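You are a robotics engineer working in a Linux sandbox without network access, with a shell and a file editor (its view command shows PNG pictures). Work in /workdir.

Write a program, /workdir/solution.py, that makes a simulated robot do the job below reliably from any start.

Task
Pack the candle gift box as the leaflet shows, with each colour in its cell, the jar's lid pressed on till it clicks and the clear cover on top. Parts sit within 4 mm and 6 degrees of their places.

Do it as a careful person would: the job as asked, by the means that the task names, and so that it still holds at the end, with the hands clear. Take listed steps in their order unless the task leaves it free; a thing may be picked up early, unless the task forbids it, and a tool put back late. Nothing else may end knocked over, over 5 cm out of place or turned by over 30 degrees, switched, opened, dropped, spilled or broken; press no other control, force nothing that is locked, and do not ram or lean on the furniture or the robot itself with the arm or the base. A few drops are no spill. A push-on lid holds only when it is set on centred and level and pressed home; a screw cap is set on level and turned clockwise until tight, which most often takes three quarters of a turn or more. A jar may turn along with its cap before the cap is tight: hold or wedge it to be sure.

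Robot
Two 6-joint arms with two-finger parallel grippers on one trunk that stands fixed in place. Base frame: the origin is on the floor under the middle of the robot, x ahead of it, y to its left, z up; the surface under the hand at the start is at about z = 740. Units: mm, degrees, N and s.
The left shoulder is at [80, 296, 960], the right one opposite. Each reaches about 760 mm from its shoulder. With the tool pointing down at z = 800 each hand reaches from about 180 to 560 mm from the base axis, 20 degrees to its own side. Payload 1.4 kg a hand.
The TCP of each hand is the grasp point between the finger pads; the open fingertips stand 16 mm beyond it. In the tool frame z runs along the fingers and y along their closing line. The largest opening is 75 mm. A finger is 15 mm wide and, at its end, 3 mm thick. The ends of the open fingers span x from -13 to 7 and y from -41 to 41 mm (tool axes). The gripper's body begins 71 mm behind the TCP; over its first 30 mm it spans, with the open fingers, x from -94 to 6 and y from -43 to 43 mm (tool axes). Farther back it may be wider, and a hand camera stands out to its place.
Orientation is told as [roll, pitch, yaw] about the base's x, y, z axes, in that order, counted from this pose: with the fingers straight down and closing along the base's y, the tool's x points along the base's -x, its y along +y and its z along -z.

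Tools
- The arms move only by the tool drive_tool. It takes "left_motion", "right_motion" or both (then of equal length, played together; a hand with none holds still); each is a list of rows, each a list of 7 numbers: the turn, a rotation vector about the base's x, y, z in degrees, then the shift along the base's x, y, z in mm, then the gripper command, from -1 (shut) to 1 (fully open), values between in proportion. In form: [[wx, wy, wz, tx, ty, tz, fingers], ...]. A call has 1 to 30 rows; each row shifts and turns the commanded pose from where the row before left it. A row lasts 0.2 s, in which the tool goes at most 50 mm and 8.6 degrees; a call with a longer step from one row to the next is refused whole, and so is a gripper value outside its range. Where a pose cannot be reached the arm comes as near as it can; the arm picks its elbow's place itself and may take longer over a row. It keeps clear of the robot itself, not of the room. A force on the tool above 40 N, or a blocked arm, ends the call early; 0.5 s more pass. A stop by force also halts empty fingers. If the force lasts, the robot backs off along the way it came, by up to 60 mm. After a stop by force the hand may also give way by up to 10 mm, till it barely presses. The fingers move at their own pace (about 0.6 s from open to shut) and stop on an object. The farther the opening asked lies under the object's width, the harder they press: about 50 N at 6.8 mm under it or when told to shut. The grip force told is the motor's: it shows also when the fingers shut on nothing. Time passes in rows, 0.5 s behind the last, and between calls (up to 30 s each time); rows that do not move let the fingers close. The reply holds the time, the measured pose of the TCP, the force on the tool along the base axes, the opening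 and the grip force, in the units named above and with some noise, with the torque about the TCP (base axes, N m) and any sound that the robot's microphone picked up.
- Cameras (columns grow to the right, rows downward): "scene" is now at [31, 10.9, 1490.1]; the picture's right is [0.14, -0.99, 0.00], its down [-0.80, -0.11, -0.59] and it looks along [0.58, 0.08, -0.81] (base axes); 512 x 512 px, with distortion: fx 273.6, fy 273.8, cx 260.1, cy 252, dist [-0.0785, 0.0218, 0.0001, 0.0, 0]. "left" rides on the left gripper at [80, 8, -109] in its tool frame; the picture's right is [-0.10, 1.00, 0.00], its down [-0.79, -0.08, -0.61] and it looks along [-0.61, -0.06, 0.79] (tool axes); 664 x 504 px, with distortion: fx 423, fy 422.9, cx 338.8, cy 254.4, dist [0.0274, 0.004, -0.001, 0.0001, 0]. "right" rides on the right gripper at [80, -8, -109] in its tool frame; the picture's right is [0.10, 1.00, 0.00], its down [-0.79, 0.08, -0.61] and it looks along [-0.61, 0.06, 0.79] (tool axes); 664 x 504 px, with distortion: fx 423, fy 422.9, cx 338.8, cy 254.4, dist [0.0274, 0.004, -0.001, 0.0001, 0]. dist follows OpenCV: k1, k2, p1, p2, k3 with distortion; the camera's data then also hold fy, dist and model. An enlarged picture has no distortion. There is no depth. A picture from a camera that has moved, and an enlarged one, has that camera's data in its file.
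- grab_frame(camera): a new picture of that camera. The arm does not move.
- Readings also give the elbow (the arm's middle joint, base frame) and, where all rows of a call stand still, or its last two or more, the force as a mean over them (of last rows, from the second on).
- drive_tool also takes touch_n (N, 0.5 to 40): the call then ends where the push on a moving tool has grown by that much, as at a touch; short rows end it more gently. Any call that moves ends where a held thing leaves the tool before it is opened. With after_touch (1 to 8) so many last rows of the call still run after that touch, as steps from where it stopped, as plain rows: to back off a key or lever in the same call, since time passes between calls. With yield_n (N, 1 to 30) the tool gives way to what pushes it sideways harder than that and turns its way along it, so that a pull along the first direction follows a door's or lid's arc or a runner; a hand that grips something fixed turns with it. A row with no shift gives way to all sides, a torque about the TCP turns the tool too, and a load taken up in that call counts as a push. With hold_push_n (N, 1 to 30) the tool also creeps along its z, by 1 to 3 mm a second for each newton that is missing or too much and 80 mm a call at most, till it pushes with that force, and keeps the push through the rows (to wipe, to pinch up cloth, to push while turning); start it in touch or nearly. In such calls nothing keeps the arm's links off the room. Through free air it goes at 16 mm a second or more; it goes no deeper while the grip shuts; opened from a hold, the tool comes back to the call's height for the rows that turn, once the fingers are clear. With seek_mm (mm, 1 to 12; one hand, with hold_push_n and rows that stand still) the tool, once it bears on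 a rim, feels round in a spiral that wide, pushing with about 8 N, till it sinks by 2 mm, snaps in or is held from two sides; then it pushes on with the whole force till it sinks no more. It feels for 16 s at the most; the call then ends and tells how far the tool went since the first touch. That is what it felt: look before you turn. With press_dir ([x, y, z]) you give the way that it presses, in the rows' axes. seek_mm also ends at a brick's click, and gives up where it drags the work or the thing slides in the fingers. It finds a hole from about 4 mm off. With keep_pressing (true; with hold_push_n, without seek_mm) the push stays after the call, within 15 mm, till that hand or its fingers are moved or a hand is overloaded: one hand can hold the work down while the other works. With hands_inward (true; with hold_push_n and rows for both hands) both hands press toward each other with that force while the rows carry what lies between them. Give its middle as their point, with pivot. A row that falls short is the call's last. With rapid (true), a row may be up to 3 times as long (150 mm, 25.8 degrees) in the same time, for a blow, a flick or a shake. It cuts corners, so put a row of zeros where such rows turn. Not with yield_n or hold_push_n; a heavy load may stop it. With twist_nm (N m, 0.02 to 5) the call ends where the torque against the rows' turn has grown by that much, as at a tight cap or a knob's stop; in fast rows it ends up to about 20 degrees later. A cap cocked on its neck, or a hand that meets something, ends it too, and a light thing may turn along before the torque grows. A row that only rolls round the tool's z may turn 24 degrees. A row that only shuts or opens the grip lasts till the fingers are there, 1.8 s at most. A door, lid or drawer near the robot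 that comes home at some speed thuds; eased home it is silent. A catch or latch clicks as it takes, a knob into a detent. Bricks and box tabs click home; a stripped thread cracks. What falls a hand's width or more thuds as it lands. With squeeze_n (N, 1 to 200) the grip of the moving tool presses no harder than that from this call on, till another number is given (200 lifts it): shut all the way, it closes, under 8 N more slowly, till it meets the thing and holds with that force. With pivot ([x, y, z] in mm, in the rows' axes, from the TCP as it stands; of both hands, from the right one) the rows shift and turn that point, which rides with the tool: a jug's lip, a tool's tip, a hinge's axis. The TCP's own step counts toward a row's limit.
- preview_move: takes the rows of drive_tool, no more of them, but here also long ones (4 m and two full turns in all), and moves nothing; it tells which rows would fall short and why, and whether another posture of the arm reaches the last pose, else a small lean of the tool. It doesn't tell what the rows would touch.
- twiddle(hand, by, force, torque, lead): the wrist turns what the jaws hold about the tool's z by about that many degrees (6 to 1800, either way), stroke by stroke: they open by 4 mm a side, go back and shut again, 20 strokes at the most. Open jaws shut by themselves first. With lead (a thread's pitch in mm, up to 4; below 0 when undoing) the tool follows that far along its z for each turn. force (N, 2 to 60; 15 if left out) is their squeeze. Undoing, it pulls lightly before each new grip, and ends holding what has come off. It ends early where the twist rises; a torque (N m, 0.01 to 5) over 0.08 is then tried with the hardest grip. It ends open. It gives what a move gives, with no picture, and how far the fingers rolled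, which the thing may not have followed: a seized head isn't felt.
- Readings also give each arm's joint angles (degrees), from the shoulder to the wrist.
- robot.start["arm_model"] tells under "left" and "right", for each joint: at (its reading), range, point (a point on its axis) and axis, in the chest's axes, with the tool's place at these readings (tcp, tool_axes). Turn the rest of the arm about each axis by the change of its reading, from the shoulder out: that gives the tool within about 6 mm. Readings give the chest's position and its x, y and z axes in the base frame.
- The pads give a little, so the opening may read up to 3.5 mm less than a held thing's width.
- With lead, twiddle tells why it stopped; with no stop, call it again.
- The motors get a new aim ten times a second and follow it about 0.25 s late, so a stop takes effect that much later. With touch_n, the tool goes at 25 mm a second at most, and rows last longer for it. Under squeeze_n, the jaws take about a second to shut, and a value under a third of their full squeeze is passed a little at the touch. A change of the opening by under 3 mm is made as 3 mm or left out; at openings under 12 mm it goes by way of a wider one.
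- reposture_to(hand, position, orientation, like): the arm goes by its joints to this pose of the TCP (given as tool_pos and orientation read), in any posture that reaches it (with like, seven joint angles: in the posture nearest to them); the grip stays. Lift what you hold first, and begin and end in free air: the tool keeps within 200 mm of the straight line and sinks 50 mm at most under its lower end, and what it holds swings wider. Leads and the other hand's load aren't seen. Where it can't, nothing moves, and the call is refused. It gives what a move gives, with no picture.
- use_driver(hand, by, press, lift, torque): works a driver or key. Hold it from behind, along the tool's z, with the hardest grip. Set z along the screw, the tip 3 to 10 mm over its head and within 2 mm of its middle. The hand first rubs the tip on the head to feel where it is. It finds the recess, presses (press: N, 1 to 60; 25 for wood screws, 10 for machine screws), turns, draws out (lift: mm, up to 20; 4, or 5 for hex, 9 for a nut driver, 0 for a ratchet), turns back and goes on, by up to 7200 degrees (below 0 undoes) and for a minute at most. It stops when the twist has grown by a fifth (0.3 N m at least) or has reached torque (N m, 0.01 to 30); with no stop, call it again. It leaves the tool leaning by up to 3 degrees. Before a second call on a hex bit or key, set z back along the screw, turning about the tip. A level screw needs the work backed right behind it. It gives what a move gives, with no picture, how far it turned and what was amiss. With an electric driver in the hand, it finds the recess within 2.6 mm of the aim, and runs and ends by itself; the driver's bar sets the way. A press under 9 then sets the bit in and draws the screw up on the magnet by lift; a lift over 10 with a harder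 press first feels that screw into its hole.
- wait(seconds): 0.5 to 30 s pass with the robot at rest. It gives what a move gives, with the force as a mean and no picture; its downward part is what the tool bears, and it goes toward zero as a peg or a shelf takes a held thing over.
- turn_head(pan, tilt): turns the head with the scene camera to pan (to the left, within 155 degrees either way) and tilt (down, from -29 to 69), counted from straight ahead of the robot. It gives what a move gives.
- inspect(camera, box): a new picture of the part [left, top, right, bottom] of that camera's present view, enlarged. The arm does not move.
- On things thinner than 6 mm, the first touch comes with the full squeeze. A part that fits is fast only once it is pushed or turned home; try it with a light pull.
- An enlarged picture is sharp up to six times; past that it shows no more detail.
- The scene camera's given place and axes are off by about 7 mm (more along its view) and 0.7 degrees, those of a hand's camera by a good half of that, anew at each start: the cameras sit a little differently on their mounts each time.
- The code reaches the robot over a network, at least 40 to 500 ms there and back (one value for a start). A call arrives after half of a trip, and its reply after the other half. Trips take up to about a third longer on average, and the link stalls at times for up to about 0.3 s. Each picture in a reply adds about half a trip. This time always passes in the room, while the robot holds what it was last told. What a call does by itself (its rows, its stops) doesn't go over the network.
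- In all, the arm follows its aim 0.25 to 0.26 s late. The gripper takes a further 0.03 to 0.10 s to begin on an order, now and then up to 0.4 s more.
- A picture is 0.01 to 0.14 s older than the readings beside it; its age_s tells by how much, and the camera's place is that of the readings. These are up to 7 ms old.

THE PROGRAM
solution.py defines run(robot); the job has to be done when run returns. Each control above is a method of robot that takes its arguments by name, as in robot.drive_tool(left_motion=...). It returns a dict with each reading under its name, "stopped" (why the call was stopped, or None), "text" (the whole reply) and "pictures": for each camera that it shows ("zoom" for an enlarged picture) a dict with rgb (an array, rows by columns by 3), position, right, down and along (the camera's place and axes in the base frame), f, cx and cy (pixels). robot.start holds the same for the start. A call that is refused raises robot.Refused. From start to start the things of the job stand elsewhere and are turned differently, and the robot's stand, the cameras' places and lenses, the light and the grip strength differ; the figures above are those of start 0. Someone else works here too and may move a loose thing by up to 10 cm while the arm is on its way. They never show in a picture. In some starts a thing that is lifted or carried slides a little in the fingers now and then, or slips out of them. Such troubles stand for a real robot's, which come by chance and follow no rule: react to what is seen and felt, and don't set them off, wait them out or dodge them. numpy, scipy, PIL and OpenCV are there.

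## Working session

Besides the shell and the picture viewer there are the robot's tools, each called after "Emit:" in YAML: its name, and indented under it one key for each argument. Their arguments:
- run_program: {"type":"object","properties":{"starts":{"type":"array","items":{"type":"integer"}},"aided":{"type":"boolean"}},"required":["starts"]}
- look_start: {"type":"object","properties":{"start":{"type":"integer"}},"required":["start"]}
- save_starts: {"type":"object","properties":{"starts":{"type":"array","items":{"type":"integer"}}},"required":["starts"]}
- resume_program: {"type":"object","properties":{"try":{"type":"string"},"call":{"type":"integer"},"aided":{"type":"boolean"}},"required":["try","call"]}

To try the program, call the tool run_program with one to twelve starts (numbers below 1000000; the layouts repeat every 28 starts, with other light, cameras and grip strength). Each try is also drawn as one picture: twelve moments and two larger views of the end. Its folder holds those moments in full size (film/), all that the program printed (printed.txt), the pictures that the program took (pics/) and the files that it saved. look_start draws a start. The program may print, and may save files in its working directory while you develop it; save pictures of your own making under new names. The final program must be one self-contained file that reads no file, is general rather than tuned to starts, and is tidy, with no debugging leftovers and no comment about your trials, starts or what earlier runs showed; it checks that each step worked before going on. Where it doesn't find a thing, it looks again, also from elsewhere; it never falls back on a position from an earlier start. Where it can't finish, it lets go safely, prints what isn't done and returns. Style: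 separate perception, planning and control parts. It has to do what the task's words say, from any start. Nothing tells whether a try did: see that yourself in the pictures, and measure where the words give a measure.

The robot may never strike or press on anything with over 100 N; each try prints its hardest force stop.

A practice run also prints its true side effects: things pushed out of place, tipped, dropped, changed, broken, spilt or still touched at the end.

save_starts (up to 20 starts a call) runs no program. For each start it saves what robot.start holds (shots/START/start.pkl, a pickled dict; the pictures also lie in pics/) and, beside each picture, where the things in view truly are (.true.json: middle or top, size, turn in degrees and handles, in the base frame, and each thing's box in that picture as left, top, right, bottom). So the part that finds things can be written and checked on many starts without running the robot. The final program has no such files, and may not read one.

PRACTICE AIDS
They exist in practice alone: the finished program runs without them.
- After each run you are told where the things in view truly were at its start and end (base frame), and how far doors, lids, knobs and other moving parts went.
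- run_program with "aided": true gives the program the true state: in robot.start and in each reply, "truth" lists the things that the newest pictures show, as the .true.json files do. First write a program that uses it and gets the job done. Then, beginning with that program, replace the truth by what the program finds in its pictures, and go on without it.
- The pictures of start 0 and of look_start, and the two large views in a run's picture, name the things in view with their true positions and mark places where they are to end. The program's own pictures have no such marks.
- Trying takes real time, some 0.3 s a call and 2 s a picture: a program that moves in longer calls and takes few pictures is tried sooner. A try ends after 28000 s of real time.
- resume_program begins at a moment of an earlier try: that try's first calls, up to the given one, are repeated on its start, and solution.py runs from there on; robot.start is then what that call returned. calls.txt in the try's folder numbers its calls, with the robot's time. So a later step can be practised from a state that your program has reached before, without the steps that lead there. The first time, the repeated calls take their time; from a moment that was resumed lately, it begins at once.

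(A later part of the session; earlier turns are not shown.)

```bash
cd /workdir; cat src/scene.py
```

```text
from track import *

# ---------------------------------------------------------------- perception: finding the things on the table

# The ranges of hue, saturation and value of each colour, once the board's mat is made neutral.
TINTS = {"orange": (12, 42, 0.50, 1, 0.3, 9), "green": (80, 145, 0.27, 1, 0.13, 9), "blue": (190, 228, 0.25, 1, 0.13, 9),
         "pink": (318, 358, 0.27, 0.5, 0.25, 9), "purple": (240, 305, 0.11, 1, 0.13, 9), "wood": (12, 36, 0.26, 0.6, 0.15, 0.72),
         "crimson": (325, 365, 0.48, 1, 0.13, 9)}
ENOUGH = {"short": 0.42, "long": 0.42, "jar": 0.55, "lid": 0.55, "closed jar": 0.45, "tulip": 0.46, "cover": 0.36}
STOCK = {("short", None): 2, ("long", None): 2, ("jar", None): 1, ("lid", None): 1, ("closed jar", None): 0, ("cover", None): 1,
         **{("tulip", colour): 2 for colour in WAX}}
CELLS = [(i, j) for i in (1, 0, -1) for j in (1, 0, -1) if i or j]
# The leaflet's view from above, on the sheet, and the weights that bring out each of its inks.
SCHEME_MIDDLE, SCHEME_HALF, SCHEME_PITCH = np.array([[64.6, -151.2, 0], [48.5, 45.7, 0], [29.4, 27.5, 0]])
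INKS = {"orange": (0.8, 0.4, -1.2), "green": (-0.7, 1.2, -0.5), "blue": (-1, 0, 1), "pink": (0.5, -1, 0.5)}
LYING_TILT, LYING_HEIGHT = 84.0, 19.6


class NotFound(Exception):
    """Something that the job needs is not in the pictures."""

    def __str__(self):
        return "%s cannot be found" % self.args


def flat(place, x):
    """The pose turned about z and shifted along the table."""
    return nudged(place, [0, 0, x[0], x[1], x[2], 0])


def grid_of(xs, ys, z):
    return np.stack(np.meshgrid(xs, ys, [z], indexing="ij"), -1)[:, :, 0]


def peaks(image, least, apart):
    rows, columns = np.nonzero((image > least) & (image >= cv2.dilate(image, np.ones((2 * int(apart) + 1,) * 2))))
    found = []
    for pixel in np.stack([columns, rows], 1)[np.argsort(-image[rows, columns])]:
        if all(norm(pixel - other) > apart for other in found):
            found.append(pixel)
    return found


def fit_part(part, view, starts, spread, model=None, reaches=(7, 4, 2.5, 2)):
    """Fits the part from each of these poses; gives (merit, pose, fit), the best first."""
    results = []
    for start in starts:
        edges = model(start) if model else part.edges
        sight = Sight(view, edges, lambda x: inv(view.camera) @ part.nudged(start, x))
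        fit = fit_edges([sight], np.zeros(6), spread, reaches)
        fit.share *= min(1.0, sight.seen / 0.5)
        results.append((fit.share - 0.002 * fit.surprise, part.nudged(start, fit.x), fit))
    return sorted(results, key=lambda result: -result[0])


def own_spread(place, spread):
    """The covariance of a pose whose turns and shifts spread that much about its own axes."""
    axes = np.kron(np.eye(2), place[:3, :3])
    return axes @ np.diag(np.square(spread)) @ axes.T


def spins(place, angles=(0, 20, 40)):
    return [place @ pose(axis_rot(2, angle)) for angle in angles]


class Scene:
    """What lies where, as the head camera shows it. The box, as first seen, anchors all poses."""

    def __init__(self, robot):
        self.robot = robot
        self.error = np.zeros(6)
        self.balance = np.ones(3, np.float32)
        self.wide = self.box = self.board = self.leaflet = self.scheme = None
        self.views, self.parts = [], []
        self.lifted, self.stock = None, dict(STOCK)

    def look(self, centre=None, half=0):
        """The whole view, or that many pixels to each side of a point, enlarged."""
        window = None
        if centre is not None:
            pixel = np.clip(self.wide.pixels_of(centre), half, [self.wide.width - half, self.wide.height - half])
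            window = np.r_[pixel - half, pixel + half].round()
        view = take_picture(self.robot, "scene", window)
        view.camera = nudged(view.told, self.error)
        if centre is None:
            self.wide = view
        return view

    def tint(self, colours, name):
        low, high = np.reshape(TINTS[name], (3, 2)).T
        hsv = cv2.cvtColor(colours * self.balance, cv2.COLOR_RGB2HSV)
        hsv[..., 0] = (hsv[..., 0] - low[0]) % 360 + low[0]
        return ((hsv >= low) & (hsv <= high)).all(-1).astype(np.float32)

    # The furniture of the job: box, board and leaflet.

    def spot_box(self):
        """The middle of the pink square in the whole view."""
        points = grid_of(np.arange(100, 950, 4.0), np.arange(-560, 560, 4.0), BOARD_Z + 20)
        colours = sample(self.wide.soft, self.wide.pixels_of(points))
        pink = np.clip((colours[..., 0] - colours[..., 1]) / (colours[..., 0] + 0.1), 0, 0.14)
        merit = cv2.blur(pink, (49, 47)) - 0.8 * cv2.blur(pink, (69, 67))
        return points[np.unravel_index(merit.argmax(), merit.shape)] * [1, 1, 0] + UP * BOARD_Z

    def box_model(self):
        screens = self.screens()
        return lambda eye: box_edges(eye, screens)

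    def anchor(self):
        """Finds the box, and with it how the head camera truly sits."""
        self.error = np.zeros(6)
        self.look()
        guess = pose(None, self.spot_box())
        view = self.look(guess[:3, 3], 52)
        sight = Sight(view, box_edges, lambda x: inv(nudged(view.told, x[:6])) @ flat(guess, x[6:]))
        fits = []
        for yaw in (0, 7, -7, 14, -14):
            start = np.r_[np.zeros(6), yaw, 0, 0]
            for turn in best_shifts(sight, start, 60, 2, (-2, 0, 2)):
                pixel = view.project(exp_rot(turn) @ apply(inv(view.told), guess[:3, 3]))
                start[7:] = (view.on_level(pixel, BOARD_Z) - guess[:3, 3])[:2]
                fits.append(fit_edges([sight], start, [0.7] * 3 + [7] * 3 + [5, 60, 60], (14, 10, 6, 4, 2.5, 2, 2)))
            best = max(fits, key=lambda f: f.score, default=None)
            if best and best.share > 0.55:
                break
        if best is None or best.share < 0.45:
            raise NotFound("the box")
        self.error, self.box = best.x[:6], flat(guess, best.x[6:])
        self.wide.camera = nudged(self.wide.told, self.error)
        self.find_board()

    def find_board(self):
        guess = self.box @ pose(None, (-35, 25, 0))
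        views = [self.look(apply(guess, (0, y, 0)), 85) for y in (-290, 290)]
        sights = [Sight(v, board_edges, lambda x, v=v: inv(v.camera) @ flat(guess, x)) for v in views]
        fit = fit_edges(sights, np.zeros(3), [5, 60, 60], (10, 6, 3, 2))
        for turn in best_shifts(sights[0], np.zeros(3), 110, 4, (-8, -4, 0, 4, 8)) if fit.share < 0.45 else []:
            seen = apply(guess, (0, -290, 0))
            pixel = views[0].project(exp_rot(turn) @ apply(inv(views[0].camera), seen))
            start = np.r_[0, (views[0].on_level(pixel, BOARD_Z) - seen)[:2]]
            fit = max(fit, fit_edges(sights, start, [5, 60, 60], (30, 20, 10, 6, 3, 2)), key=lambda f: f.score)
        if fit.share < 0.3:
            raise NotFound("the board")
        self.board = flat(guess, fit.x)
        points = apply(self.board, grid_of(np.linspace(-135, 135, 15), np.linspace(-420, 420, 40), 0))
        colours = sample(self.wide.soft, self.wide.pixels_of(points)).reshape(-1, 3)
        self.grey = np.median(colours[saturation(colours) < 0.2], 0)
        self.balance = (np.array([0.60, 0.62, 0.65]) / self.grey).astype(np.float32)

    def find_leaflet(self):
        """Locates the leaflet behind the board and reads its view from above."""
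        guess = self.board @ pose(axis_rot(1, -LEAFLET_SLOPE), (230, -25, TABLE_Z + 2 - BOARD_Z))
        view = self.look(apply(guess, (140, 0, 0)), 85)
        grey = view.soft.mean(2)
        dark = cv2.GaussianBlur(np.minimum(cv2.morphologyEx(grey, cv2.MORPH_BLACKHAT, np.ones((7, 7))), 0.12), (0, 0), 1.5)
        lines = leaflet_edges(None).rows[::3, :3]
        shifts = grid_of(np.arange(-60, 61, 3.0), np.arange(-90, 91, 3.0), 0).reshape(-1, 1, 3)
        found = []
        for yaw in np.arange(-15, 15.1, 1.0):
            merit = sample(dark, view.pixels_of(apply(flat(guess, (yaw, 0, 0)), lines) + shifts)).mean(1)
            found.append((merit.max(), yaw, *shifts[merit.argmax(), 0, :2]))
        start = flat(guess, max(found)[1:])
        sight = Sight(view, leaflet_edges, lambda x: inv(view.camera) @ nudged(start, x))
        fit = fit_edges([sight], np.zeros(6), [0.5, 1, 2, 5, 5, 1], (5, 3, 2))
        if fit.share < 0.4:
            raise NotFound("the leaflet")
        self.leaflet = nudged(start, fit.x)

    def read_leaflet(self):
        """Reads the colour of each cell from the leaflet's view from above."""
        view = self.look(apply(self.leaflet, SCHEME_MIDDLE), 43)

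        def colours_at(points):
            return sample(view.soft, view.pixels_of(apply(self.leaflet, points))) * self.balance

        side = np.linspace(-1, 1, 21)
        border = np.array([[*point, 0] for s in side for point in ((s, 1), (s, -1), (1, s), (-1, s))])
        middles = grid_of(np.arange(-14, 14.1), np.arange(-14, 14.1), 0).reshape(-1, 1, 3) + SCHEME_MIDDLE
        outside, inside = (colours_at(middles + border * (SCHEME_HALF + by))[..., 1].mean(1) for by in (1.5, -1.5))
        middle = middles[(outside - inside).argmax(), 0]
        ring = np.vstack([axis_rot(2, np.arange(0, 360, 10))[:, :, 0] * radius for radius in (6.5, 7.5, 8.5)])
        colours = colours_at(np.array([middle + SCHEME_PITCH * (*cell, 0) + ring for cell in CELLS]))
        likeness = np.percentile((colours / colours.mean(2, keepdims=True)) @ np.array(list(INKS.values())).T, 75, axis=1)
        scheme = {CELLS[i]: colour for colour, column in zip(INKS, likeness.T) for i in np.argsort(-column)[:2]}
        if (outside - inside).max() < 0.2 or len(scheme) < len(CELLS):
            raise NotFound("the leaflet's colours")
        self.scheme = scheme

    def follow_box(self, view, search=True):
        """Measures the box again, since it is loose, and takes its contents along; tells whether it was found."""
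        sight = Sight(view, self.box_model(), lambda x: inv(view.camera) @ flat(self.box, x))
        fit = fit_edges([sight], np.zeros(3), [3, 20, 20], (8, 4, 2.5, 2))
        for yaw in (0, 12, -12, 24, -24) if search else ():
            for turn in best_shifts(sight, np.r_[yaw, 0, 0], 70, 3, (-4, 0, 4)) if fit.share < 0.45 else []:
                pixel = view.project(exp_rot(turn) @ apply(inv(view.camera), self.box[:3, 3]))
                start = np.r_[yaw, (view.on_level(pixel, BOARD_Z) - self.box[:3, 3])[:2]]
                fit = max(fit, fit_edges([sight], start, [20, 60, 60], (20, 12, 8, 4, 2.5, 2)), key=lambda f: f.score)
        log("   box", view.name, "score %.0f share %.2f" % (fit.score, fit.share), fit.x)
        if fit.share < 0.33 or fit.score < 30:
            return False
        self.move_box(flat(self.box, fit.x))
        return True

    def move_box(self, place):
        for part in self.parts:
            if self.in_box(part.middle):
                part.pose = place @ inv(self.box) @ part.pose
        self.box = place

    # The loose parts.

    def in_box(self, point, margin=0.0):
        return bool((np.abs(apply(inv(self.box), point)[:2]) < BOX_OUT + margin).all())

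    def board_depth(self, point):
        """How far a point lies inside the board's edge, and the way out over the nearest edge."""
        local = apply(inv(self.board), point)[:2]
        room = BOARD_HALF - np.abs(local)
        axis = int(room.argmin())
        return room[axis], self.board[:3, axis] * np.sign(local[axis])

    def ground(self, point):
        if self.in_box(point):
            return BOARD_Z + BOX_FLOOR
        return BOARD_Z if self.board_depth(point)[0] > 0 else TABLE_Z

    def on_table(self, point):
        x, y, _ = apply(inv(self.board), point)
        return -215 < x < 560 and -640 < y < 620

    def before_leaflet(self, view, pixel):
        """Whether this pixel shows the leaflet."""
        eye, ray = apply(inv(self.leaflet), view.camera[:3, 3]), (inv(self.leaflet) @ view.camera)[:3, :3] @ view.rays(pixel)
        x, y, _ = eye - ray * eye[2] / ray[2]
        return 0 < x < LEAFLET_HEIGHT and abs(y) < LEAFLET_HALF

    def screens(self, skip=None):
        """Blocks in the box's frame for the parts in and round it."""
        return [p.screen(self.box) for p in self.parts if p is not skip and p.kind != "cover" and self.in_box(p.middle, 60)]

    def visible(self, part):
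        """The part's edges at a pose, without those that the box and its neighbours hide."""
        def model(place):
            blocks = box_blocks()[1:] + self.screens(part) if self.in_box(place[:3, 3], 40) else []
            if part.kind in ROUND:
                blocks = [b for b in blocks if not (np.abs(apply(inv(self.box), place[:3, 3]) - np.mean(b, 0))[:2] < 12).all()
                          or part.kind == "jar"]
            into, in_cell = inv(self.box) @ place, part.kind == "tulip" and self.in_box(place[:3, 3]) and tilt_of(place) < 45

            def edges(eye):
                whole = flower_edges(eye, part.colour) if in_cell and norm(eye) > 450 else part.edges(eye)
                return whole.without_hidden(eye, blocks, into)
            return edges
        return model

    def best_view(self, point):
        """The sharpest picture that shows the point well inside its frame."""
        def merit(view):
            pixel = view.pixels_of(point)
            room = min(pixel.min(), view.width - pixel.max()) / view.focal[0] * norm(point - view.camera[:3, 3])
            return min(room, 60) + 1e-3 * view.focal[0]
        return max(self.views, key=merit)

    def unrest(self, part, place):
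        """By how many millimetres a round part at this pose would hang in the air or stick in the board."""
        if part.kind not in ROUND or self.in_box(place[:3, 3]):
            return 0.0
        points = apply(place, part.corners())
        depth = (BOARD_HALF - np.abs(apply(inv(self.board), points)[:, :2])).min(1)
        over_board, over_table = np.maximum(points[:, 2] - BOARD_Z, -depth).min(), points[:, 2].min() - TABLE_Z
        hanging = min(over_table, max(over_board, -self.board_depth(place[:3, 3])[0]))
        return max(0.0, -over_board - 2.5, -over_table - 2.5, hanging - 2.5)

    def measure(self, part, trials, margin=0.03):
        """Tries (poses, spread) in turn till one fits well; a later one has to fit better by the margin."""
        best = None
        for starts, spread in trials:
            starts = starts() if callable(starts) else starts
            if not starts:
                continue
            view = self.best_view(apply(starts[0], UP * part.size[2] / 2))
            results = fit_part(part, view, starts, spread, self.visible(part))
            result = max(((merit - 0.04 * self.unrest(part, place), place, fit) for merit, place, fit in results), key=lambda r: r[0])
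            if best is None or result[0] > best[0] + margin:
                best = result
            if best[0] > ENOUGH[part.kind] + (0.2 if part.kind == "tulip" else 0.35):
                break
        if best is None or best[0] < ENOUGH[part.kind]:
            return False
        part.share, part.pose, part.cov = best[0], best[1], best[2].cov
        return True

    def round_trials(self, part, view, pixel):
        """The ways in which a round part that shows at this pixel may stand, lean or lie."""
        height = {"tulip": 31.0, "jar": 41.0, "lid": 14.0, "closed jar": 56.0}[part.kind]
        ground = self.ground(view.on_level(pixel, BOARD_Z + height))
        mark = view.on_level(pixel, ground + height)
        turns = (0, 20, 40) if part.kind == "tulip" else (0,)
        trials = [(spins(pose(None, mark - UP * height), turns), [0.4, 0.4, 20, 8, 8, 0.7])]
        depth, out = self.board_depth(mark)
        if -45 < depth < 20:
            other = BOARD_Z + TABLE_Z - ground
            trials.append((spins(pose(None, view.on_level(pixel, other + height) - UP * height), turns), trials[0][1]))
            mark = view.on_level(pixel, TABLE_Z + 4 + height)
            leaning = [pose(exp_rot(np.cross(UP, out) * tilt), mark) @ pose(None, -UP * height) for tilt in (7, 15, 23, 30)]
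            trials.append((leaning if part.kind != "tulip" else spins(leaning[1]), [4, 4, 20, 8, 8, 2]))
        if part.kind == "lid" and self.in_box(mark):
            trials.append(([pose(None, view.on_level(pixel, ground + 58) - UP * height)], [8, 8, 1, 6, 6, 4]))
        if part.kind == "tulip":
            lying = view.on_level(pixel, ground + LYING_HEIGHT)
            trials.append((lambda: self.lying_starts(part, view, lying), [5, 5, 8, 5, 5, 2.5 if abs(depth) < 40 else 0.5]))
        return trials

    def lying_starts(self, part, view, mark):
        starts = [pose(axis_rot(2, heading) @ axis_rot(1, LYING_TILT), mark) @ pose(None, -UP * 24) for heading in range(0, 360, 30)]
        ranked = fit_part(part, view, starts, [2, 2, 20, 8, 8, 2], lambda _: lambda eye: wax_edges(eye, part.colour), (7, 4, 2.5))
        return [s for _, place, _ in ranked[:3] for s in spins(place, (0, 15, 30, 45))]

    def missing(self, kind, colour=None):
        return self.stock[kind, colour] - sum((p.kind, p.colour) == (kind, colour) for p in self.parts + [self.lifted] if p)

    def lift(self, part):
        self.parts.remove(part)
        self.lifted = part

    def set_down(self, part, place):
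        part.pose = place
        self.parts.append(part)

    def close_jar(self):
        """From now on the jar and the lifted lid are one part; gives that part."""
        jar = self.first("jar")
        self.parts.remove(jar)
        self.stock.update({("jar", None): 0, ("lid", None): 0, ("closed jar", None): 1})
        self.lifted = Part("closed jar", jar.pose)
        return self.lifted

    def first(self, kind):
        return next((part for part in self.parts if part.kind == kind), None)

    @property
    def covered(self):
        return any(p.kind == "cover" and self.in_box(p.middle) for p in self.parts)

    def under_lid(self, part):
        return part.kind == "jar" and any(p.kind == "lid" and norm((p.pose - part.pose)[:2, 3]) < 12 for p in self.parts)

    def explained(self, view, pixel):
        """Whether a known round part covers this pixel."""
        return any(cv2.pointPolygonTest(cv2.convexHull(view.pixels_of(apply(p.pose, p.corners() * [0.8, 0.8, 0.75])).astype(np.float32)),
                                        (float(pixel[0]), float(pixel[1])), False) > 0 for p in self.parts if p.kind in ROUND)

    def search_round(self):
        """Looks for missing candles and the lid at patches of their colours."""
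        for kind, colour, tint in [("jar", None, "purple")] + [("tulip", c, c) for c in WAX] + [("lid", None, "wood"), ("closed jar", None, "wood")]:
            spots = []
            for view in self.views if self.missing(kind, colour) > 0 else []:
                scale = view.scale_at(BOARD_Z)
                patches = cv2.GaussianBlur(self.tint(view.soft, tint), (0, 0), 9 * scale)
                patches -= 0.9 * cv2.GaussianBlur(patches, (0, 0), 30 * scale)
                spots += [(patches[pixel[1], pixel[0]], view, pixel) for pixel in peaks(patches, 0.2, 18 * scale)]
            tried = 0
            for _, view, pixel in sorted(spots, key=lambda spot: -spot[0]):
                mark = view.on_level(pixel, BOARD_Z + 25)
                if not self.on_table(mark) or self.before_leaflet(view, pixel) or self.explained(view, pixel):
                    continue
                part, tried = Part(kind, None, colour), tried + 1
                if self.measure(part, self.round_trials(part, view, pixel)) and self.stands_alone(part):
                    self.parts.append(part)
                if self.missing(kind, colour) < 1 or tried > 10:
                    break

    def stands_alone(self, part):
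        return all(norm(part.middle - other.middle) > 24 for other in self.parts if other.kind in ROUND and other is not part)

    def search_cards(self):
        """Looks for missing dividers in the rack and at their places in the box."""
        for kind in CARDS:
            for place in [self.board @ pose(None, at) for at in RACK[kind]] + [self.box @ at for at in card_places(kind)]:
                taken = any(p.kind in CARDS and norm((p.pose - place)[:2, 3]) < 12 for p in self.parts)
                card = Part(kind, place)
                if self.missing(kind) > 0 and not taken and self.confirm(card):
                    self.parts.append(card)

    def search_cover(self):
        """Finds the cover by its ribbon, whose bow is the widest crimson patch."""
        for view in self.views:
            if self.missing("cover") < 1:
                return
            scale = view.scale_at(BOARD_Z)
            crimson = self.tint(view.soft, "crimson")
            near = cv2.GaussianBlur(crimson, (0, 0), 2.5 * scale)
            ribbon = np.array([[x, 0, 72 + 12 * (abs(x) < 36)] for x in range(-90, 91, 6)], float)
            trim = cover_edges(UP * 500).rows
            points = np.vstack([ribbon, trim[trim[:, 9] == TRIM][::4, :3]])
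            for pixel in peaks(cv2.GaussianBlur(crimson, (0, 0), 14 * scale), 0.2, 50 * scale)[:3]:
                mark = view.on_level(pixel, BOARD_Z + 80)
                if not self.on_table(mark) or self.before_leaflet(view, pixel):
                    continue
                shifts = grid_of(np.arange(-30, 31, 3.0), np.arange(-30, 31, 3.0), -80).reshape(-1, 1, 3) + mark
                found = []
                for yaw in range(0, 180, 3):
                    merit = sample(near, view.pixels_of(points @ axis_rot(2, yaw).T + shifts)).mean(1)
                    found.append((merit.max(), yaw, shifts[merit.argmax(), 0]))
                starts = [pose(axis_rot(2, yaw), at) for _, yaw, at in sorted(found, key=lambda f: -f[0])[:3]]
                cover = Part("cover", None)
                if self.missing("cover") and self.measure(cover, [(starts, [2.5, 2.5, 4, 6, 6, 3])]) and self.confirm(cover):
                    self.parts.append(cover)

    def confirm(self, part):
        """Measures a known part again where it is thought to be."""
        if part.kind in CARDS and not self.in_box(part.middle):
            return self.measure(part, [([part.pose], [0.5, 0.5, 0.5, 1.2, 1.2, 1.5])])
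        if part.kind in CARDS:
            home = min((self.box @ at for at in card_places(part.kind)), key=lambda place: norm((place - part.pose)[:2, 3]))
            raised = [part.pose] + [shifted(home, UP * z) for z in (6, 12, 18, 26, 33)]
            return self.measure(part, [([home], own_spread(home, (0.5, 0.2, 0.3, 0.7, 0.7, 0.3))),
                                       (raised, own_spread(home, (0.5, 4, 1, 0.8, 2, 4)))], 0.12)
        ground = BOARD_Z + FLANGE_TOP if part.kind == "cover" and self.in_box(part.middle) else self.ground(part.middle)
        level = pose(axis_rot(2, yaw_of(part.pose)), (*part.pose[:2, 3], ground))
        free = [3, 3, 5, 4, 4, 2]
        if tilt_of(part.pose) > 2.5 or abs(part.pose[2, 3] - ground) > (5 if part.kind == "cover" else 3):
            return self.measure(part, [([part.pose], [1, 1, 3, 3, 3, 0.2]), ([part.pose], free)], 0.06)
        if part.kind == "cover":
            return self.measure(part, [([level], [0.05, 0.05, 4, 5, 5, 0.05]), ([part.pose], free)], 0.2 if self.covered else 0.03)
        spread = [0.4, 0.4, 20, 5, 5, 0.5]
        return self.measure(part, [([level], spread), (spins(level, (20, 40) if part.kind == "tulip" else ()), spread),
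                                   ([level], [8, 8, 20, 5, 5, 3])], 0.1 if self.in_box(part.middle) else 0.03)

    def survey(self, wider=False):
        """New pictures of the table; brings the box and all parts up to date."""
        view = self.look(apply(self.box, (-45, 0, 20)), 62)
        if not self.follow_box(view):
            self.look()
            self.move_box(pose(self.board[:3, :3], self.spot_box()))
            view = self.look(apply(self.box, (-45, 0, 20)), 62)
            if not self.follow_box(view):
                raise NotFound("the box")
        spots = [(10, -380), (10, 330)] + [(330, -420), (330, 400), (-120, -420), (-120, 450)] * wider
        self.views = [view] + [self.look(apply(self.board, (x, y, 20)), 88) for x, y in spots]
        for part in sorted(self.parts, key=lambda p: p.kind not in ("cover", "lid")):
            hidden = self.under_lid(part) or (self.covered and part.kind != "cover")
            if not hidden and not self.confirm(part):
                self.parts.remove(part)
        self.search()

    def search(self):
        """Looks for all missing parts in the present pictures."""
        self.search_cards()
        self.search_cover()
        self.search_round()
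```

```bash
cd /workdir; cat src/plan.py; cat src/ctl.py
```

```text
from scene import *

# ---------------------------------------------------------------- planning: room to move

PARK = np.array([-24.0, -22.0, 80.0, 64.0, 95.0, 3.0])
FAR = 40.0


class Block:
    def __init__(self, frame, low, high):
        low, high = np.asarray(low, float), np.asarray(high, float)
        middle = frame @ pose(None, (low + high) / 2)
        self.back, self.half = inv(middle), (high - low) / 2
        self.middle, self.extent = middle[:3, 3], np.abs(middle[:3, :3]) @ self.half

    def excess(self, local):
        return np.abs(local) - self.half

    def distance(self, points):
        over = self.excess(apply(self.back, points))
        return np.sqrt((np.maximum(over, 0) ** 2).sum(-1)) + np.minimum(over.max(-1), 0)


class Drum(Block):
    """A round thing that widens evenly from its foot to its top."""

    def __init__(self, frame, foot, top, height):
        super().__init__(frame, (-top, -top, 0), (top, top, height))
        self.foot, self.top = foot, top

    def excess(self, local):
        radius = np.interp(local[..., 2], [-self.half[2], self.half[2]], [self.foot, self.top])
        return np.stack([np.hypot(local[..., 0], local[..., 1]) - radius, np.abs(local[..., 2]) - self.half[2]], -1)


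def solids_of(part, place=None):
    place = part.pose if place is None else place
    if part.kind in ROUND:
        return [Drum(place, 17 if part.kind == "tulip" else 23, part.size[0], part.size[2])]
    body = [Block(place, part.size * (-1, -1, 0), part.size)]
    return body + [Block(place, (-37, -10, 72), (37, 10, KNOT_TOP))] * (part.kind == "cover")


def obstacles_in(scene, skip=None):
    """The furniture, the robot's trunk and shelf, and all parts but one."""
    base = np.eye(4)
    found = [Block(base, (150, -900, 700), (1200, 900, TABLE_Z)), Block(base, (-100, -100, 0), (85, 100, 1500)),
             Block(base, (-100, -460, 820), (160, 460, 885)),
             Block(scene.board, (*-BOARD_HALF, TABLE_Z - BOARD_Z), (*BOARD_HALF, 0)),
             Block(scene.board, (-500, 650, -10), (600, 700, 700)),
             Block(scene.leaflet, (-8, -LEAFLET_HALF, -30), (LEAFLET_HEIGHT, LEAFLET_HALF, 4))]
    found += [Block(scene.board, (x - 5, 96, 0), (x + 5, 215, 13)) for x in (-30, 100)]
    found += [Block(scene.box, *block) for block in box_blocks()]
    return found + [solid for part in scene.parts if part is not skip for solid in solids_of(part)]


def shell_points(low, high, spacing):
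    """Points on the faces of a block."""
    axes = [np.linspace(a, b, max(2, math.ceil((b - a) / spacing) + 1)) for a, b in zip(low, high)]
    grid = np.stack(np.meshgrid(*axes), -1).reshape(-1, 3)
    return grid[((grid == low) | (grid == high)).any(1)]


def skin_of(part):
    """Points on a part, in its own frame."""
    if part.kind in ROUND:
        return np.vstack([part.corners(), [0, 0, 0]])
    return shell_points(part.size * (-1, -1, 0), part.size, 12 if part.kind in CARDS else 24)


def finger_hull(opening):
    """Points (x, y, z, padding) on the fingers, in the tool frame."""
    levels = [-55.0, -41.0, -28.0, -15.0, -3.0, 6.0, FINGER_TIP]
    rows = []
    for z in (FINGER_TIP, 11, 6, 1, -4, -10, -16, -24, -32, -42, -55):
        back = np.interp(z, levels, [-68, -57, -45, -33, -20.6, -13.6, -4.5])
        thick = np.interp(z, levels, [24, 20, 14, 8.6, 6, 4.4, 3])
        for x in np.linspace(back, FINGER_FRONT, 3 if z > 0 else 4):
            rows += [[x, sign * (opening / 2 + y), z, 0] for sign in (1, -1) for y in (0, thick)]
    return np.array(rows, float)


def body_hull():
    """The same for the gripper's body, the wrist and the camera on its stalk."""
    rows = [[*point, 7] for point in shell_points((-92, -46, -100), (4, 46, -70), 24) if point[2] > -80 or point[0] % 96 == 4]
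    rows += [[-44, 0, -130, 52], [-44, 0, -170, 52]] + [[x, 0, -128, 16] for x in (20, 40, 60)]
    return np.array(rows + [[87, y, -118, 25] for y in (-8, 8)], float)


def hand_hull(opening, load=()):
    return np.vstack([finger_hull(opening), body_hull()] + [[*point, 0] for point in load])


def clearance(tools, hull, obstacles):
    """The least distance between the hull at each pose and any obstacle, up to FAR."""
    tools = np.asarray(tools).reshape(-1, 4, 4)
    points = (hull[:, :3] @ tools[:, :3, :3].transpose(0, 2, 1) + tools[:, None, :3, 3]).reshape(-1, 3)
    pads = np.tile(hull[:, 3], len(tools))
    least, reach = np.full(len(points), FAR), pads + FAR
    x, y, z = np.ascontiguousarray(points.T)
    for obstacle in obstacles if len(tools) else ():
        near = np.flatnonzero(z - reach < obstacle.middle[2] + obstacle.extent[2])
        for axis, values in enumerate((x, y)):
            near = near[np.abs(values[near] - obstacle.middle[axis]) - reach[near] < obstacle.extent[axis]]
        least[near] = np.minimum(least[near], obstacle.distance(points[near]) - pads[near])
    return least.reshape(len(tools), len(hull)).min(1)


def raised(tracker, q, height, inward=0.0):
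    """Readings that put the tool higher and nearer to the shoulder, as far as the joints allow."""
    tool = tracker.tool(q)
    back = unit((arm_root(tracker.hand) - tool[:3, 3]) * [1, 1, 0])
    lifted = tracker.solve(shifted(tool, UP * height + back * inward))[0]
    return np.clip(lifted, JOINT_LOW + 2, JOINT_HIGH - 2) if height or inward else q


def route(tracker, start, goal, hull, obstacles):
    """A path of readings over the obstacles, and how far it falls short of the wanted room."""
    ends = tracker.tool(np.array([start, goal]))
    room = clearance(ends, hull, obstacles)
    level = ends[:, 2, 3].max()
    best = None
    for height, inward in ((None, 0), (0, 0), (25, 0), (50, 0), (80, 0), (120, 20), (120, 80), (180, 60)):
        stops = [start, goal]
        if height is not None:
            stops[1:1] = [raised(tracker, q, level + height - t[2, 3], inward) for q, t in zip(stops, ends)]
        path = np.vstack([np.linspace(a, b, 2 + int(np.abs(b - a).max() / 2))[1:] for a, b in zip(stops, stops[1:])])
        tools = tracker.tool(path)
        away = np.array([[norm(g[3:]) + 2 * norm(g[:3]) for g in (gap(t, end) for end in ends)] for t in tools])
        wanted = np.minimum((room - 1 + 0.25 * away).min(1), 28)
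        lack = float((wanted - clearance(tools, hull, obstacles)).max())
        if best is None or lack < best[1] - 1:
            best = path, lack
        if lack <= 0:
            break
    return best


# ---------------------------------------------------------------- planning: grasps and transfers

# How deep the fingers reach, what they read on the part, their squeeze, their openings to let go and
# to approach, the height from which the part is brought down, and roughly its mass.
Grip = namedtuple("Grip", "depth width squeeze release approach hover mass")
GRIPS = {"short": Grip(15, 2.2, 200, 14, 22, 48, 0.01), "long": Grip(15, 2.2, 200, 14, 22, 48, 0.01),
         "jar": Grip(15, 45.6, 40, 55, 70, 46, 0.1), "lid": Grip(7.5, 45, 200, 55, 70, 32, 0.01),
         "closed jar": Grip(20, 45.6, 40, 55, 70, 46, 0.11), "tulip": Grip(17, 42, 35, 53, 68, 46, 0.08), "cover": Grip(13, 19.2, 200, 33, 45, 66, 0.06)}
# One pick and place: the tool's pose at the pick, and the part's pose at the end.
Leg = namedtuple("Leg", "cost hand part pick drop")
EXTRA_LEG, NEVER = 22.0, 1e4
PAD = np.array([[x, 0, z] for z in np.linspace(-20, FINGER_TIP, 37)
                for x in np.linspace(np.interp(z, [-28, -15, -3, 6, FINGER_TIP], [-45, -33, -20.6, -13.6, -4.5]), FINGER_FRONT, 9)])


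def top_grasp(lean, top, depth):
    """The tool pose at which the pads reach that deep below a point, centred on it."""
    rot = tool_rot(0, lean)
    pad = PAD @ rot.T
    low = pad[:, 2].min()
    return pose(rot, np.subtract(top, [pad[pad[:, 2] < low + depth, 0].mean(), 0, low + depth]))


def turns_of(part):
    """The turns about its axis after which a part looks the same."""
    return np.array([pose(axis_rot(2, yaw)) for yaw in range(0, 360, 10 if part.kind in ROUND else 180)])


def grasps_of(part, lying=False):
    """Tool poses in the part's frame, by variant and by turn about the part's axis, and each variant's cost."""
    depth, top = GRIPS[part.kind].depth, KNOT_TOP if part.kind == "cover" else part.size[2]
    leans = (-55, -48, -40, -30, -20, -10, 0, 10, 18, 25, 31, 37, 43, 49, 55)
    offsets = (-64, -48, -14, 0, 14, 48, 64) if part.kind == "short" else range(-60, 61, 15) if part.kind == "long" else (0,)
    offsets, per_mm = ((-4, 0, 4), 1.0) if tilt_of(part.pose) > 45 else (offsets, 0.08)
    variants = [(top_grasp(lean, (offset, 0, top), depth), per_mm * abs(offset) + lean ** 2 / (100 if part.kind == "lid" else 250))
                for lean in leans for offset in offsets]
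    if lying:
        rots = [tool_rot(0, sign * lean) for sign in (1, -1) for lean in (65, 75, 85, 95, 105, 115, 122, 128, 133, 138)]
        variants = [(pose(rot, UP * height - rot @ (0, 0, 9)), (38 - height) / 2) for rot in rots for height in (38, 28)]
    return np.array([turns_of(part) @ grasp for grasp, _ in variants]), np.array([cost for _, cost in variants])


def phase_of(part, place):
    """The turn about a tilted round part's axis that brings its y axis level."""
    return math.degrees(math.atan2(place[2, 1], place[2, 0])) if part.kind in ROUND and tilt_of(place) > 3 else 0.0


class Planner:
    """Chooses hand, grasp and, where one pick is not enough, a spot to set a part down on the way."""

    def __init__(self, scene, trackers, part):
        self.scene, self.trackers, self.part = scene, trackers, part
        self.obstacles = obstacles_in(scene, part)
        self.grasps, self.extra = grasps_of(part)
        self.opening = GRIPS[part.kind].release + 2
        self.tables, self.least_room = {}, 1.0

    def costs(self, hand, place, rough=False):
        """What each grasp costs with the part at this place; rough costs leave the obstacles out."""
        key = hand, place.tobytes(), rough, len(self.grasps)
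        if key in self.tables:
            return self.tables[key]
        tools = place @ self.grasps
        if rough:
            q, room = self.trackers[hand].solve(tools)
            above = tools.copy()
            above[..., 2, 3] += GRIPS[self.part.kind].hover
            room = np.minimum(room, self.trackers[hand].solve(above)[1] + 2)
            sideways = np.degrees(np.arcsin(np.abs(tools[..., 2, 1])))
            cost = 30 * np.exp(-np.maximum(room, 0) / 8) + 0.02 * np.abs(q[..., 5]) + 0.05 * np.abs(q[..., 4] - 90) + 0.5 * sideways
            cost = cost + self.extra[:, None] + NEVER * ((room < self.least_room + 2) | (tools[..., 2, 2] > -0.45) | (sideways > 20))
        else:
            cost = self.costs(hand, place, True).copy()
            able = cost < NEVER
            fingers = clearance(tools[able], finger_hull(self.opening), self.obstacles)
            body = clearance(tools[able], body_hull(), self.obstacles + solids_of(self.part, place))
            cost[able] += 25 * np.exp(-np.maximum(fingers, 0) / 3) + 25 * np.exp(-np.maximum(body, 0) / 7)
            cost[able] += NEVER * (np.minimum(fingers, body) < self.least_room)
        self.tables[key] = cost
        return cost

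    def leg(self, start, end, rough=False, lobes=False, turn=True):
        """The cheapest single pick that takes the part from one pose to another, or to its like."""
        spin = pose(axis_rot(2, phase_of(self.part, start)))
        count = self.grasps.shape[1]
        apart = np.subtract.outer(np.arange(count), np.arange(count))
        pairing = 25.0 * lobes * (apart % 6 != 0) + NEVER * (not turn) * (apart != 0)
        best = None
        for hand in self.trackers:
            if self.costs(hand, start @ spin, True).min() + self.costs(hand, end @ spin, True).min() > NEVER:
                continue
            total = self.costs(hand, start @ spin, rough)[:, :, None] + self.costs(hand, end @ spin, rough)[:, None] + pairing
            v, i, j = np.unravel_index(total.argmin(), total.shape)
            if total[v, i, j] < (best.cost if best else NEVER):
                pick = start @ spin @ self.grasps[v, i]
                best = Leg(total[v, i, j], hand, self.part, pick, end @ spin @ self.grasps[v, j] @ inv(pick) @ start)
        return best

    def holding(self, held):
        """Plans from now on with the one grasp that the hand has, at each turn of the part about its axis."""
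        self.grasps, self.extra, self.tables = (turns_of(self.part) @ inv(held))[None], np.zeros(1), {}
        self.least_room = -2.5

    def allows(self, held, place):
        self.holding(held)
        return all(self.costs(hand, place)[0, 0] < NEVER for hand in self.trackers)

    def put_down(self, hand, held, places):
        """The best pose at any of these places for a part that is already in the hand, or None."""
        self.holding(held)
        options = [(cost, place @ turn) for place in places for cost, turn in zip(self.costs(hand, place)[0], turns_of(self.part))]
        cost, place = min(options, key=lambda option: option[0], default=(NEVER, None))
        return place if cost < NEVER else None

    def spots(self):
        """Free places on the board where the part can stand."""
        if self.part.kind in CARDS:
            return []
        if self.part.kind == "cover":
            places = [pose(axis_rot(2, yaw), (x, y, 0)) for x in (-30, 20) for y in (-300, -250, 325) for yaw in range(0, 180, 30)]
        else:
            places = [pose(None, (x, y, 0)) for x in (-112, -60, 0, 60) for y in range(-390, 400, 30)]
        places = np.array([self.scene.board @ place for place in places])
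        hull = np.array([[*point, 0] for point in skin_of(self.part)])
        above = [o for o in self.obstacles if o.middle[2] + o.extent[2] > BOARD_Z + 1]
        free = clearance(places, hull, above) > (8 if self.part.kind == "cover" else 16)
        held_up = [min(self.scene.board_depth(p)[0] for p in apply(place, self.part.corners())) > 0 for place in places]
        return list(places[free & held_up])

    def by_way_of(self, spots, cost_on, turn=True, count=10):
        """The best first leg to one of the spots; cost_on(spot, rough) is the cost from there on."""
        def trip(spot, rough):
            first = self.leg(self.part.pose, spot, rough, turn=turn)
            if first is None:
                return Leg(NEVER, *[None] * 4)
            return first._replace(cost=first.cost + EXTRA_LEG + cost_on(spot, rough) + 0.01 * norm((spot - self.part.pose)[:3, 3]))

        best = None
        for tried, (bound, i) in enumerate(sorted((trip(spot, True).cost, i) for i, spot in enumerate(spots))):
            if bound >= (best.cost if best else NEVER) or tried >= (count if best else 6 * count):
                break
            leg = trip(spots[i], False)
            best = leg if leg.cost < (best.cost if best else NEVER) else best
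        return best

    def towards(self, goal):
        """The next leg on the part's way to its goal, or None."""
        def cost_of(leg):
            return leg.cost if leg else NEVER

        part = self.part
        if tilt_of(part.pose) > 45:
            return self.by_way_of(self.spots(), lambda spot, rough: 0.0) or self.turn_lying()
        direct = None
        if part.kind != "lid" or tilt_of(part.pose) < 3 and self.scene.board_depth(part.middle)[0] > 0:
            direct = self.leg(part.pose, goal, lobes=part.kind == "tulip")
        if direct and direct.cost < EXTRA_LEG + 25:
            return direct
        detour = self.by_way_of(self.spots(), lambda spot, rough: min(cost_of(self.leg(spot, goal, rough)), 500))
        return min(direct, detour, key=cost_of)

    def turn_lying(self):
        """A leg that lays a toppled part down again with a heading from which it can be stood up."""
        part, upright = self.part, Planner(self.scene, self.trackers, self.part)
        stands = self.spots()[::3]
        self.grasps, self.extra = grasps_of(part, lying=True)
        height = part.pose[2, 3] - self.scene.ground(part.middle) + BOARD_Z
        spots = []
        for stand in stands:
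            for turn in axis_rot(2, np.arange(0, 360, 30)) @ part.pose[:3, :3]:
                spots.append(pose(turn, [*(stand[:2, 3] - turn[:2, 2] * part.size[2] / 2), height]))

        def cost_on(spot, rough):
            legs = [upright.leg(spot, stand, rough) for stand in stands[::3]]
            return min([leg.cost for leg in legs if leg] + [NEVER])
        return self.by_way_of(spots, cost_on, turn=False)
from plan import *
from close import *

# ---------------------------------------------------------------- control: the arm's soft joints

# The robot takes a row's turn and shift in steps of this size.
ROW_GRAIN = np.array([0.01] * 3 + [0.1] * 3)
STIFFNESS = np.array([80.0, 80.0, 80.0, 20.0, 10.0, 10.0])


class Trouble(Exception):
    """A step did not go as planned; the scene has to be looked at anew."""


class Lag:
    """Kalman filter for how far the joints stay behind their aims.

    State: the mass at the hand that the motors do not allow for, a bias of each joint, and its friction band.
    """

    BAND = np.array([0.4, 1.2, 0.78, 0.62, 0.6, 0.56])
    UNLOADED, LOADED = np.array([[1, 0.41, 1, 0.85, 1, 1], [0, 0.2, 0, 0.13, 0, 0]])
    SCATTER = np.array([0.12, 0.25, 0.35, 0.25, 0.13, 0.13])
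    # A short kick of the aim moves a joint by a share of what lies beyond so many friction bands.
    KICK_FROM, KICK_SHARE = np.array([[1.6, 1.7, 2.0, 1.2, 1.25, 1.1], [0.33, 0.6, 0.5, 0.42, 0.3, 0.32]])

    def __init__(self, hand):
        self.hand = hand
        self.x = np.r_[0.08, np.zeros(6), self.BAND]
        self.cov = np.diag(np.r_[0.08, np.full(6, 0.08), 0.15 * self.BAND] ** 2)

    def per_newton(self, q):
        """The degrees by which each joint has to be aimed higher for a newton that weighs on the hand."""
        tools = forward(self.hand, np.asarray(q)[..., None, :] + 0.05 * np.vstack([np.zeros(6), np.eye(6)]))
        height = tools[..., 2, 3]
        return np.degrees(np.degrees(height[..., 1:] - height[..., :1]) / 50 / STIFFNESS)

    def give(self, q):
        """The millimetres by which the hand yields to a newton from below."""
        return float(np.radians(self.per_newton(q)) ** 2 @ STIFFNESS * 1000)

    def terms(self, q, sense):
        weight = 9.81 * self.per_newton(q)
        band = sense * (self.UNLOADED + self.LOADED * np.abs(weight))
        return np.concatenate([weight[..., None], np.ones_like(weight)[..., None] * np.eye(6), band[..., None] * np.eye(6)], -1)

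    def aims(self, q, sense=0.0):
        """The aims at which the joints rest at q, or arrive there moving in that sense."""
        return q + self.terms(q, sense) @ self.x

    def kick(self, q, step, boost):
        return self.aims(q, np.sign(step) * (self.KICK_FROM + boost)) + step / self.KICK_SHARE

    def learn(self, q, aim, sense):
        self.cov += np.diag(np.r_[0.004, np.full(6, 0.01), 0.01 * self.BAND] ** 2)
        for j, row in zip(np.flatnonzero(sense), self.terms(q, sense)[sense != 0]):
            variance = row @ self.cov @ row + self.SCATTER[j] ** 2
            gain = self.cov @ row / variance
            self.x += gain * np.clip(aim[j] - q[j] - row @ self.x, *np.array([-2, 2]) * math.sqrt(variance))
            self.cov -= np.outer(gain, row @ self.cov)

    def slipped(self, by):
        """Joints that were to stay put have moved by these angles, so their bias is other than thought."""
        self.x[1:7] -= 0.6 * by
        self.cov[1:7, 1:7] += np.diag(0.4 * by) ** 2

    def take_on(self, mass):
        self.x[0] += mass
        self.cov[0, 0] += (0.3 * mass) ** 2


class Arm:
    """Drives one arm along paths of joint readings, making up for its joints' lag."""

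    FINE = [0, 3, 4, 5]

    def __init__(self, robot, hand):
        self.robot, self.hand = robot, hand
        self.tracker, self.lag = HandTracker(hand), Lag(hand)
        self.q = None
        self.fingers = 1.0
        self.load = None
        self.sounds = ""
        self.read(robot.start)
        self.aim, self.command = self.q.copy(), forward(hand, self.q)

    def read(self, reply):
        h = self.hand
        told = told_pose(reply[h + "_tool_pos"], reply[h + "_orientation"])
        q = np.delete(np.array(reply[h + "_joint angles"], float), 2)
        weight = np.array([20.0] * 3 + [10.0] * 3)
        slopes = pose_slopes(lambda at: forward(h, at), q) * weight[:, None]
        q += np.linalg.solve(slopes.T @ slopes + 100 * np.eye(6), slopes.T @ (gap(told, forward(h, q)) * weight))
        if self.q is not None:
            self.tracker.moved(np.abs(q - self.q).sum())
        self.q, self.reply = q, reply
        self.opening = float(reply[h + "_grip_width"])
        self.force = np.array(reply[h + "_contact_force"], float)  # DEV
        self.sounds += "".join(line for line in reply["text"].lower().splitlines() if line.startswith("heard"))

    @property
    def tool(self):
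        return self.tracker.tool(self.q)

    def play(self, aims, **options):
        """Sends joint aims as rows of the tool's motion."""
        aims = np.clip(np.atleast_2d(aims), JOINT_LOW + 0.3, JOINT_HIGH - 0.3)
        rows = []
        for target in forward(self.hand, aims):
            step = gap(target, self.command)
            for left in range(max(1, math.ceil(max(norm(step[:3]) / 8.4, norm(step[3:]) / 49))), 0, -1):
                row = np.round(gap(target, self.command) / left / ROW_GRAIN) * ROW_GRAIN
                self.command = nudged(self.command, row)
                rows.append(row.tolist() + [self.fingers])
        for first in range(0, len(rows), 30):
            self.read(self.robot.drive_tool(**{self.hand + "_motion": rows[first:first + 30]}, **options))
            stopped = self.reply["stopped"]
            if stopped or "out of reach" in self.reply["text"]:
                log("STOP", stopped, [l for l in self.reply["text"].splitlines() if "reach" in l], aims[-1])
                self.reset_aim()
                if stopped or first + 30 < len(rows):
                    raise Trouble("the %s hand was stopped: %s" % (self.hand, stopped or "out of reach"))
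                return
        self.aim = aims[-1]

    def reset_aim(self):
        """Sets the robot's aim to where the arm is, so that it is known again."""
        self.aim = np.clip(self.lag.aims(self.q), JOINT_LOW + 1, JOINT_HIGH - 1)
        tool = forward(self.hand, self.aim)
        angles = Rotation.from_matrix(tool[:3, :3] @ TOOL_DOWN).as_euler("xyz", degrees=True).round(1)
        self.command = told_pose(tool[:3, 3].round(1), angles)
        try:
            self.read(self.robot.reposture_to(hand=self.hand, position=self.command[:3, 3].tolist(), orientation=angles.tolist(),
                                              like=np.insert(self.aim, 2, 0).tolist()))
        except self.robot.Refused as refusal:
            log("REFUSED reposture", refusal)
            self.lag.cov[1:7, 1:7] += np.diag(Lag.BAND ** 2)

    def follow(self, path, pace=30.0, free=True):
        """Goes through the path at pace mm a row and leaves the joints at rest; free: nothing is touched."""
        path = np.vstack([self.q, path])
        poses = forward(self.hand, path)
        steps = np.array([gap(b, a) for a, b in zip(poses, poses[1:])])
        length = np.r_[0, np.cumsum(np.max([np.linalg.norm(steps[:, 3:], axis=1), 4.5 * np.linalg.norm(steps[:, :3], axis=1),
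                                            3.5 * np.abs(np.diff(path, axis=0)).max(1)], 0))]
        count = math.ceil(length[-1] / pace + 1e-6)
        speeds = np.r_[0.4, 0.8, np.ones(count - 2), 0.6, 0.25] if count > 2 else np.ones(count)
        marks = np.cumsum(speeds) / speeds.sum() * length[-1]
        points = np.stack([np.interp(marks, length, path[:, j]) for j in range(6)], 1)
        change = np.diff(np.vstack([self.q, points]), axis=0)
        sense = np.sign(change) * (np.abs(change) > 0.01) * (np.abs(change).sum(0) > 0.08)
        aims = self.lag.aims(points, sense)
        self.play(np.vstack([aims, aims[-1], aims[-1], self.lag.aims(points[-1])]))
        if free and norm(self.aim - self.lag.aims(points[-1])) < 1e-6:
            self.lag.learn(self.q, aims[-1], sense[-1] * (change[-4:].sum(0) * sense[-1] > 0.8))

    def line(self, target, spacing=8.0):
        """The readings along a straight way to a true pose."""
        now = self.tool
        step = gap(target, now)
        count = max(1, math.ceil(max(norm(step[3:]), 4 * norm(step[:3])) / spacing))
        path, room = self.tracker.solve([nudged(now, step * (i + 1) / count) for i in range(count)])
        if room[-1] < -4:
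            raise Trouble("the %s hand cannot reach its aim" % self.hand)
        return np.clip(path, JOINT_LOW + 1, JOINT_HIGH - 1)

    def go(self, target, pace=12.0, free=True):
        self.follow(self.line(target), pace, free)

    def miss(self, target, at):
        return gap(target @ pose(None, at), self.tool @ pose(None, at))

    def settle(self, target, tolerance, at=(0.0, 0.0, 0.0), tries=8, free=True):
        """Brings the tool's point `at` within the tolerance (turn, shift; base axes) of its target.

        The shoulder and elbow slip in jumps, so the finer joints do the work wherever they can.
        """
        tolerance, boost = np.asarray(tolerance, float), np.zeros(6)
        for tried in range(tries + 1):
            miss = self.miss(target, at) / tolerance
            if np.abs(miss).max() <= 1 or tried == tries:
                break
            slopes = pose_slopes(lambda q: self.tracker.tool(q) @ pose(None, at), self.q) / tolerance[:, None]
            for joints in (self.FINE, self.FINE + [1], list(range(6))):
                step = np.zeros(6)
                part = slopes[:, joints]
                step[joints] = np.linalg.solve(part.T @ part + 0.02 * np.eye(len(joints)), part.T @ miss)
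                if np.abs(miss - slopes @ step).max() < 0.7:
                    break
            step[np.abs(slopes * step).max(0) < 0.3] = 0
            before = self.q
            if np.abs(step).max() > 0.9:
                self.follow(before + step / max(1.0, np.abs(step).max() / 6), 8.0, free)
            else:
                self.play([self.lag.kick(before, step, boost), self.lag.aims(before + step)])
                boost += 0.8 * np.clip(np.abs(step) - np.sign(step) * (self.q - before), -0.3, 0.3) / Lag.BAND
            self.lag.slipped((self.q - before) * (free & (step == 0) & (np.abs(self.q - before) > 0.5)))
            log("        step", step, self.q - before, miss)
        log("      settle", tried, miss * tolerance)
        return bool(np.abs(miss).max() <= 1)

    def grip(self, opening, squeeze=None, rows=2):
        """Sets the fingers' opening (0 shuts them) with the arm at rest."""
        self.fingers = float(np.clip(2 * opening / FULL_OPENING - 1, -1, 1))
        options = {} if squeeze is None else {"squeeze_n": squeeze}
        self.play([self.aim] * rows, **options)

    @property
    def clicked(self):
        return "snap" in self.sounds or "click" in self.sounds

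    def press(self, forces):
        """Pushes straight down with each force in turn, by aiming beyond the soft joints; ends at a click."""
        rest, per_newton = self.lag.aims(self.q), self.lag.per_newton(self.q)
        with contextlib.suppress(Trouble):
            for force in itertools.takewhile(lambda _: not self.clicked, forces):
                aim = rest - force * per_newton
                self.play([(self.aim + aim) / 2, aim, aim, aim])
                log("   press", force, self.tool[:3, 3], self.force, self.sounds)
            rest = self.lag.aims(self.q)
            self.play([(self.aim + rest) / 2, rest, rest])

    def look(self):
        """A picture of the hand's camera with the fingers blocked out."""
        view = take_picture(self.robot, self.hand)
        view.camera = self.tracker.camera(self.q)
        self.tracker.block_hand(view, self.opening)
        return view
```

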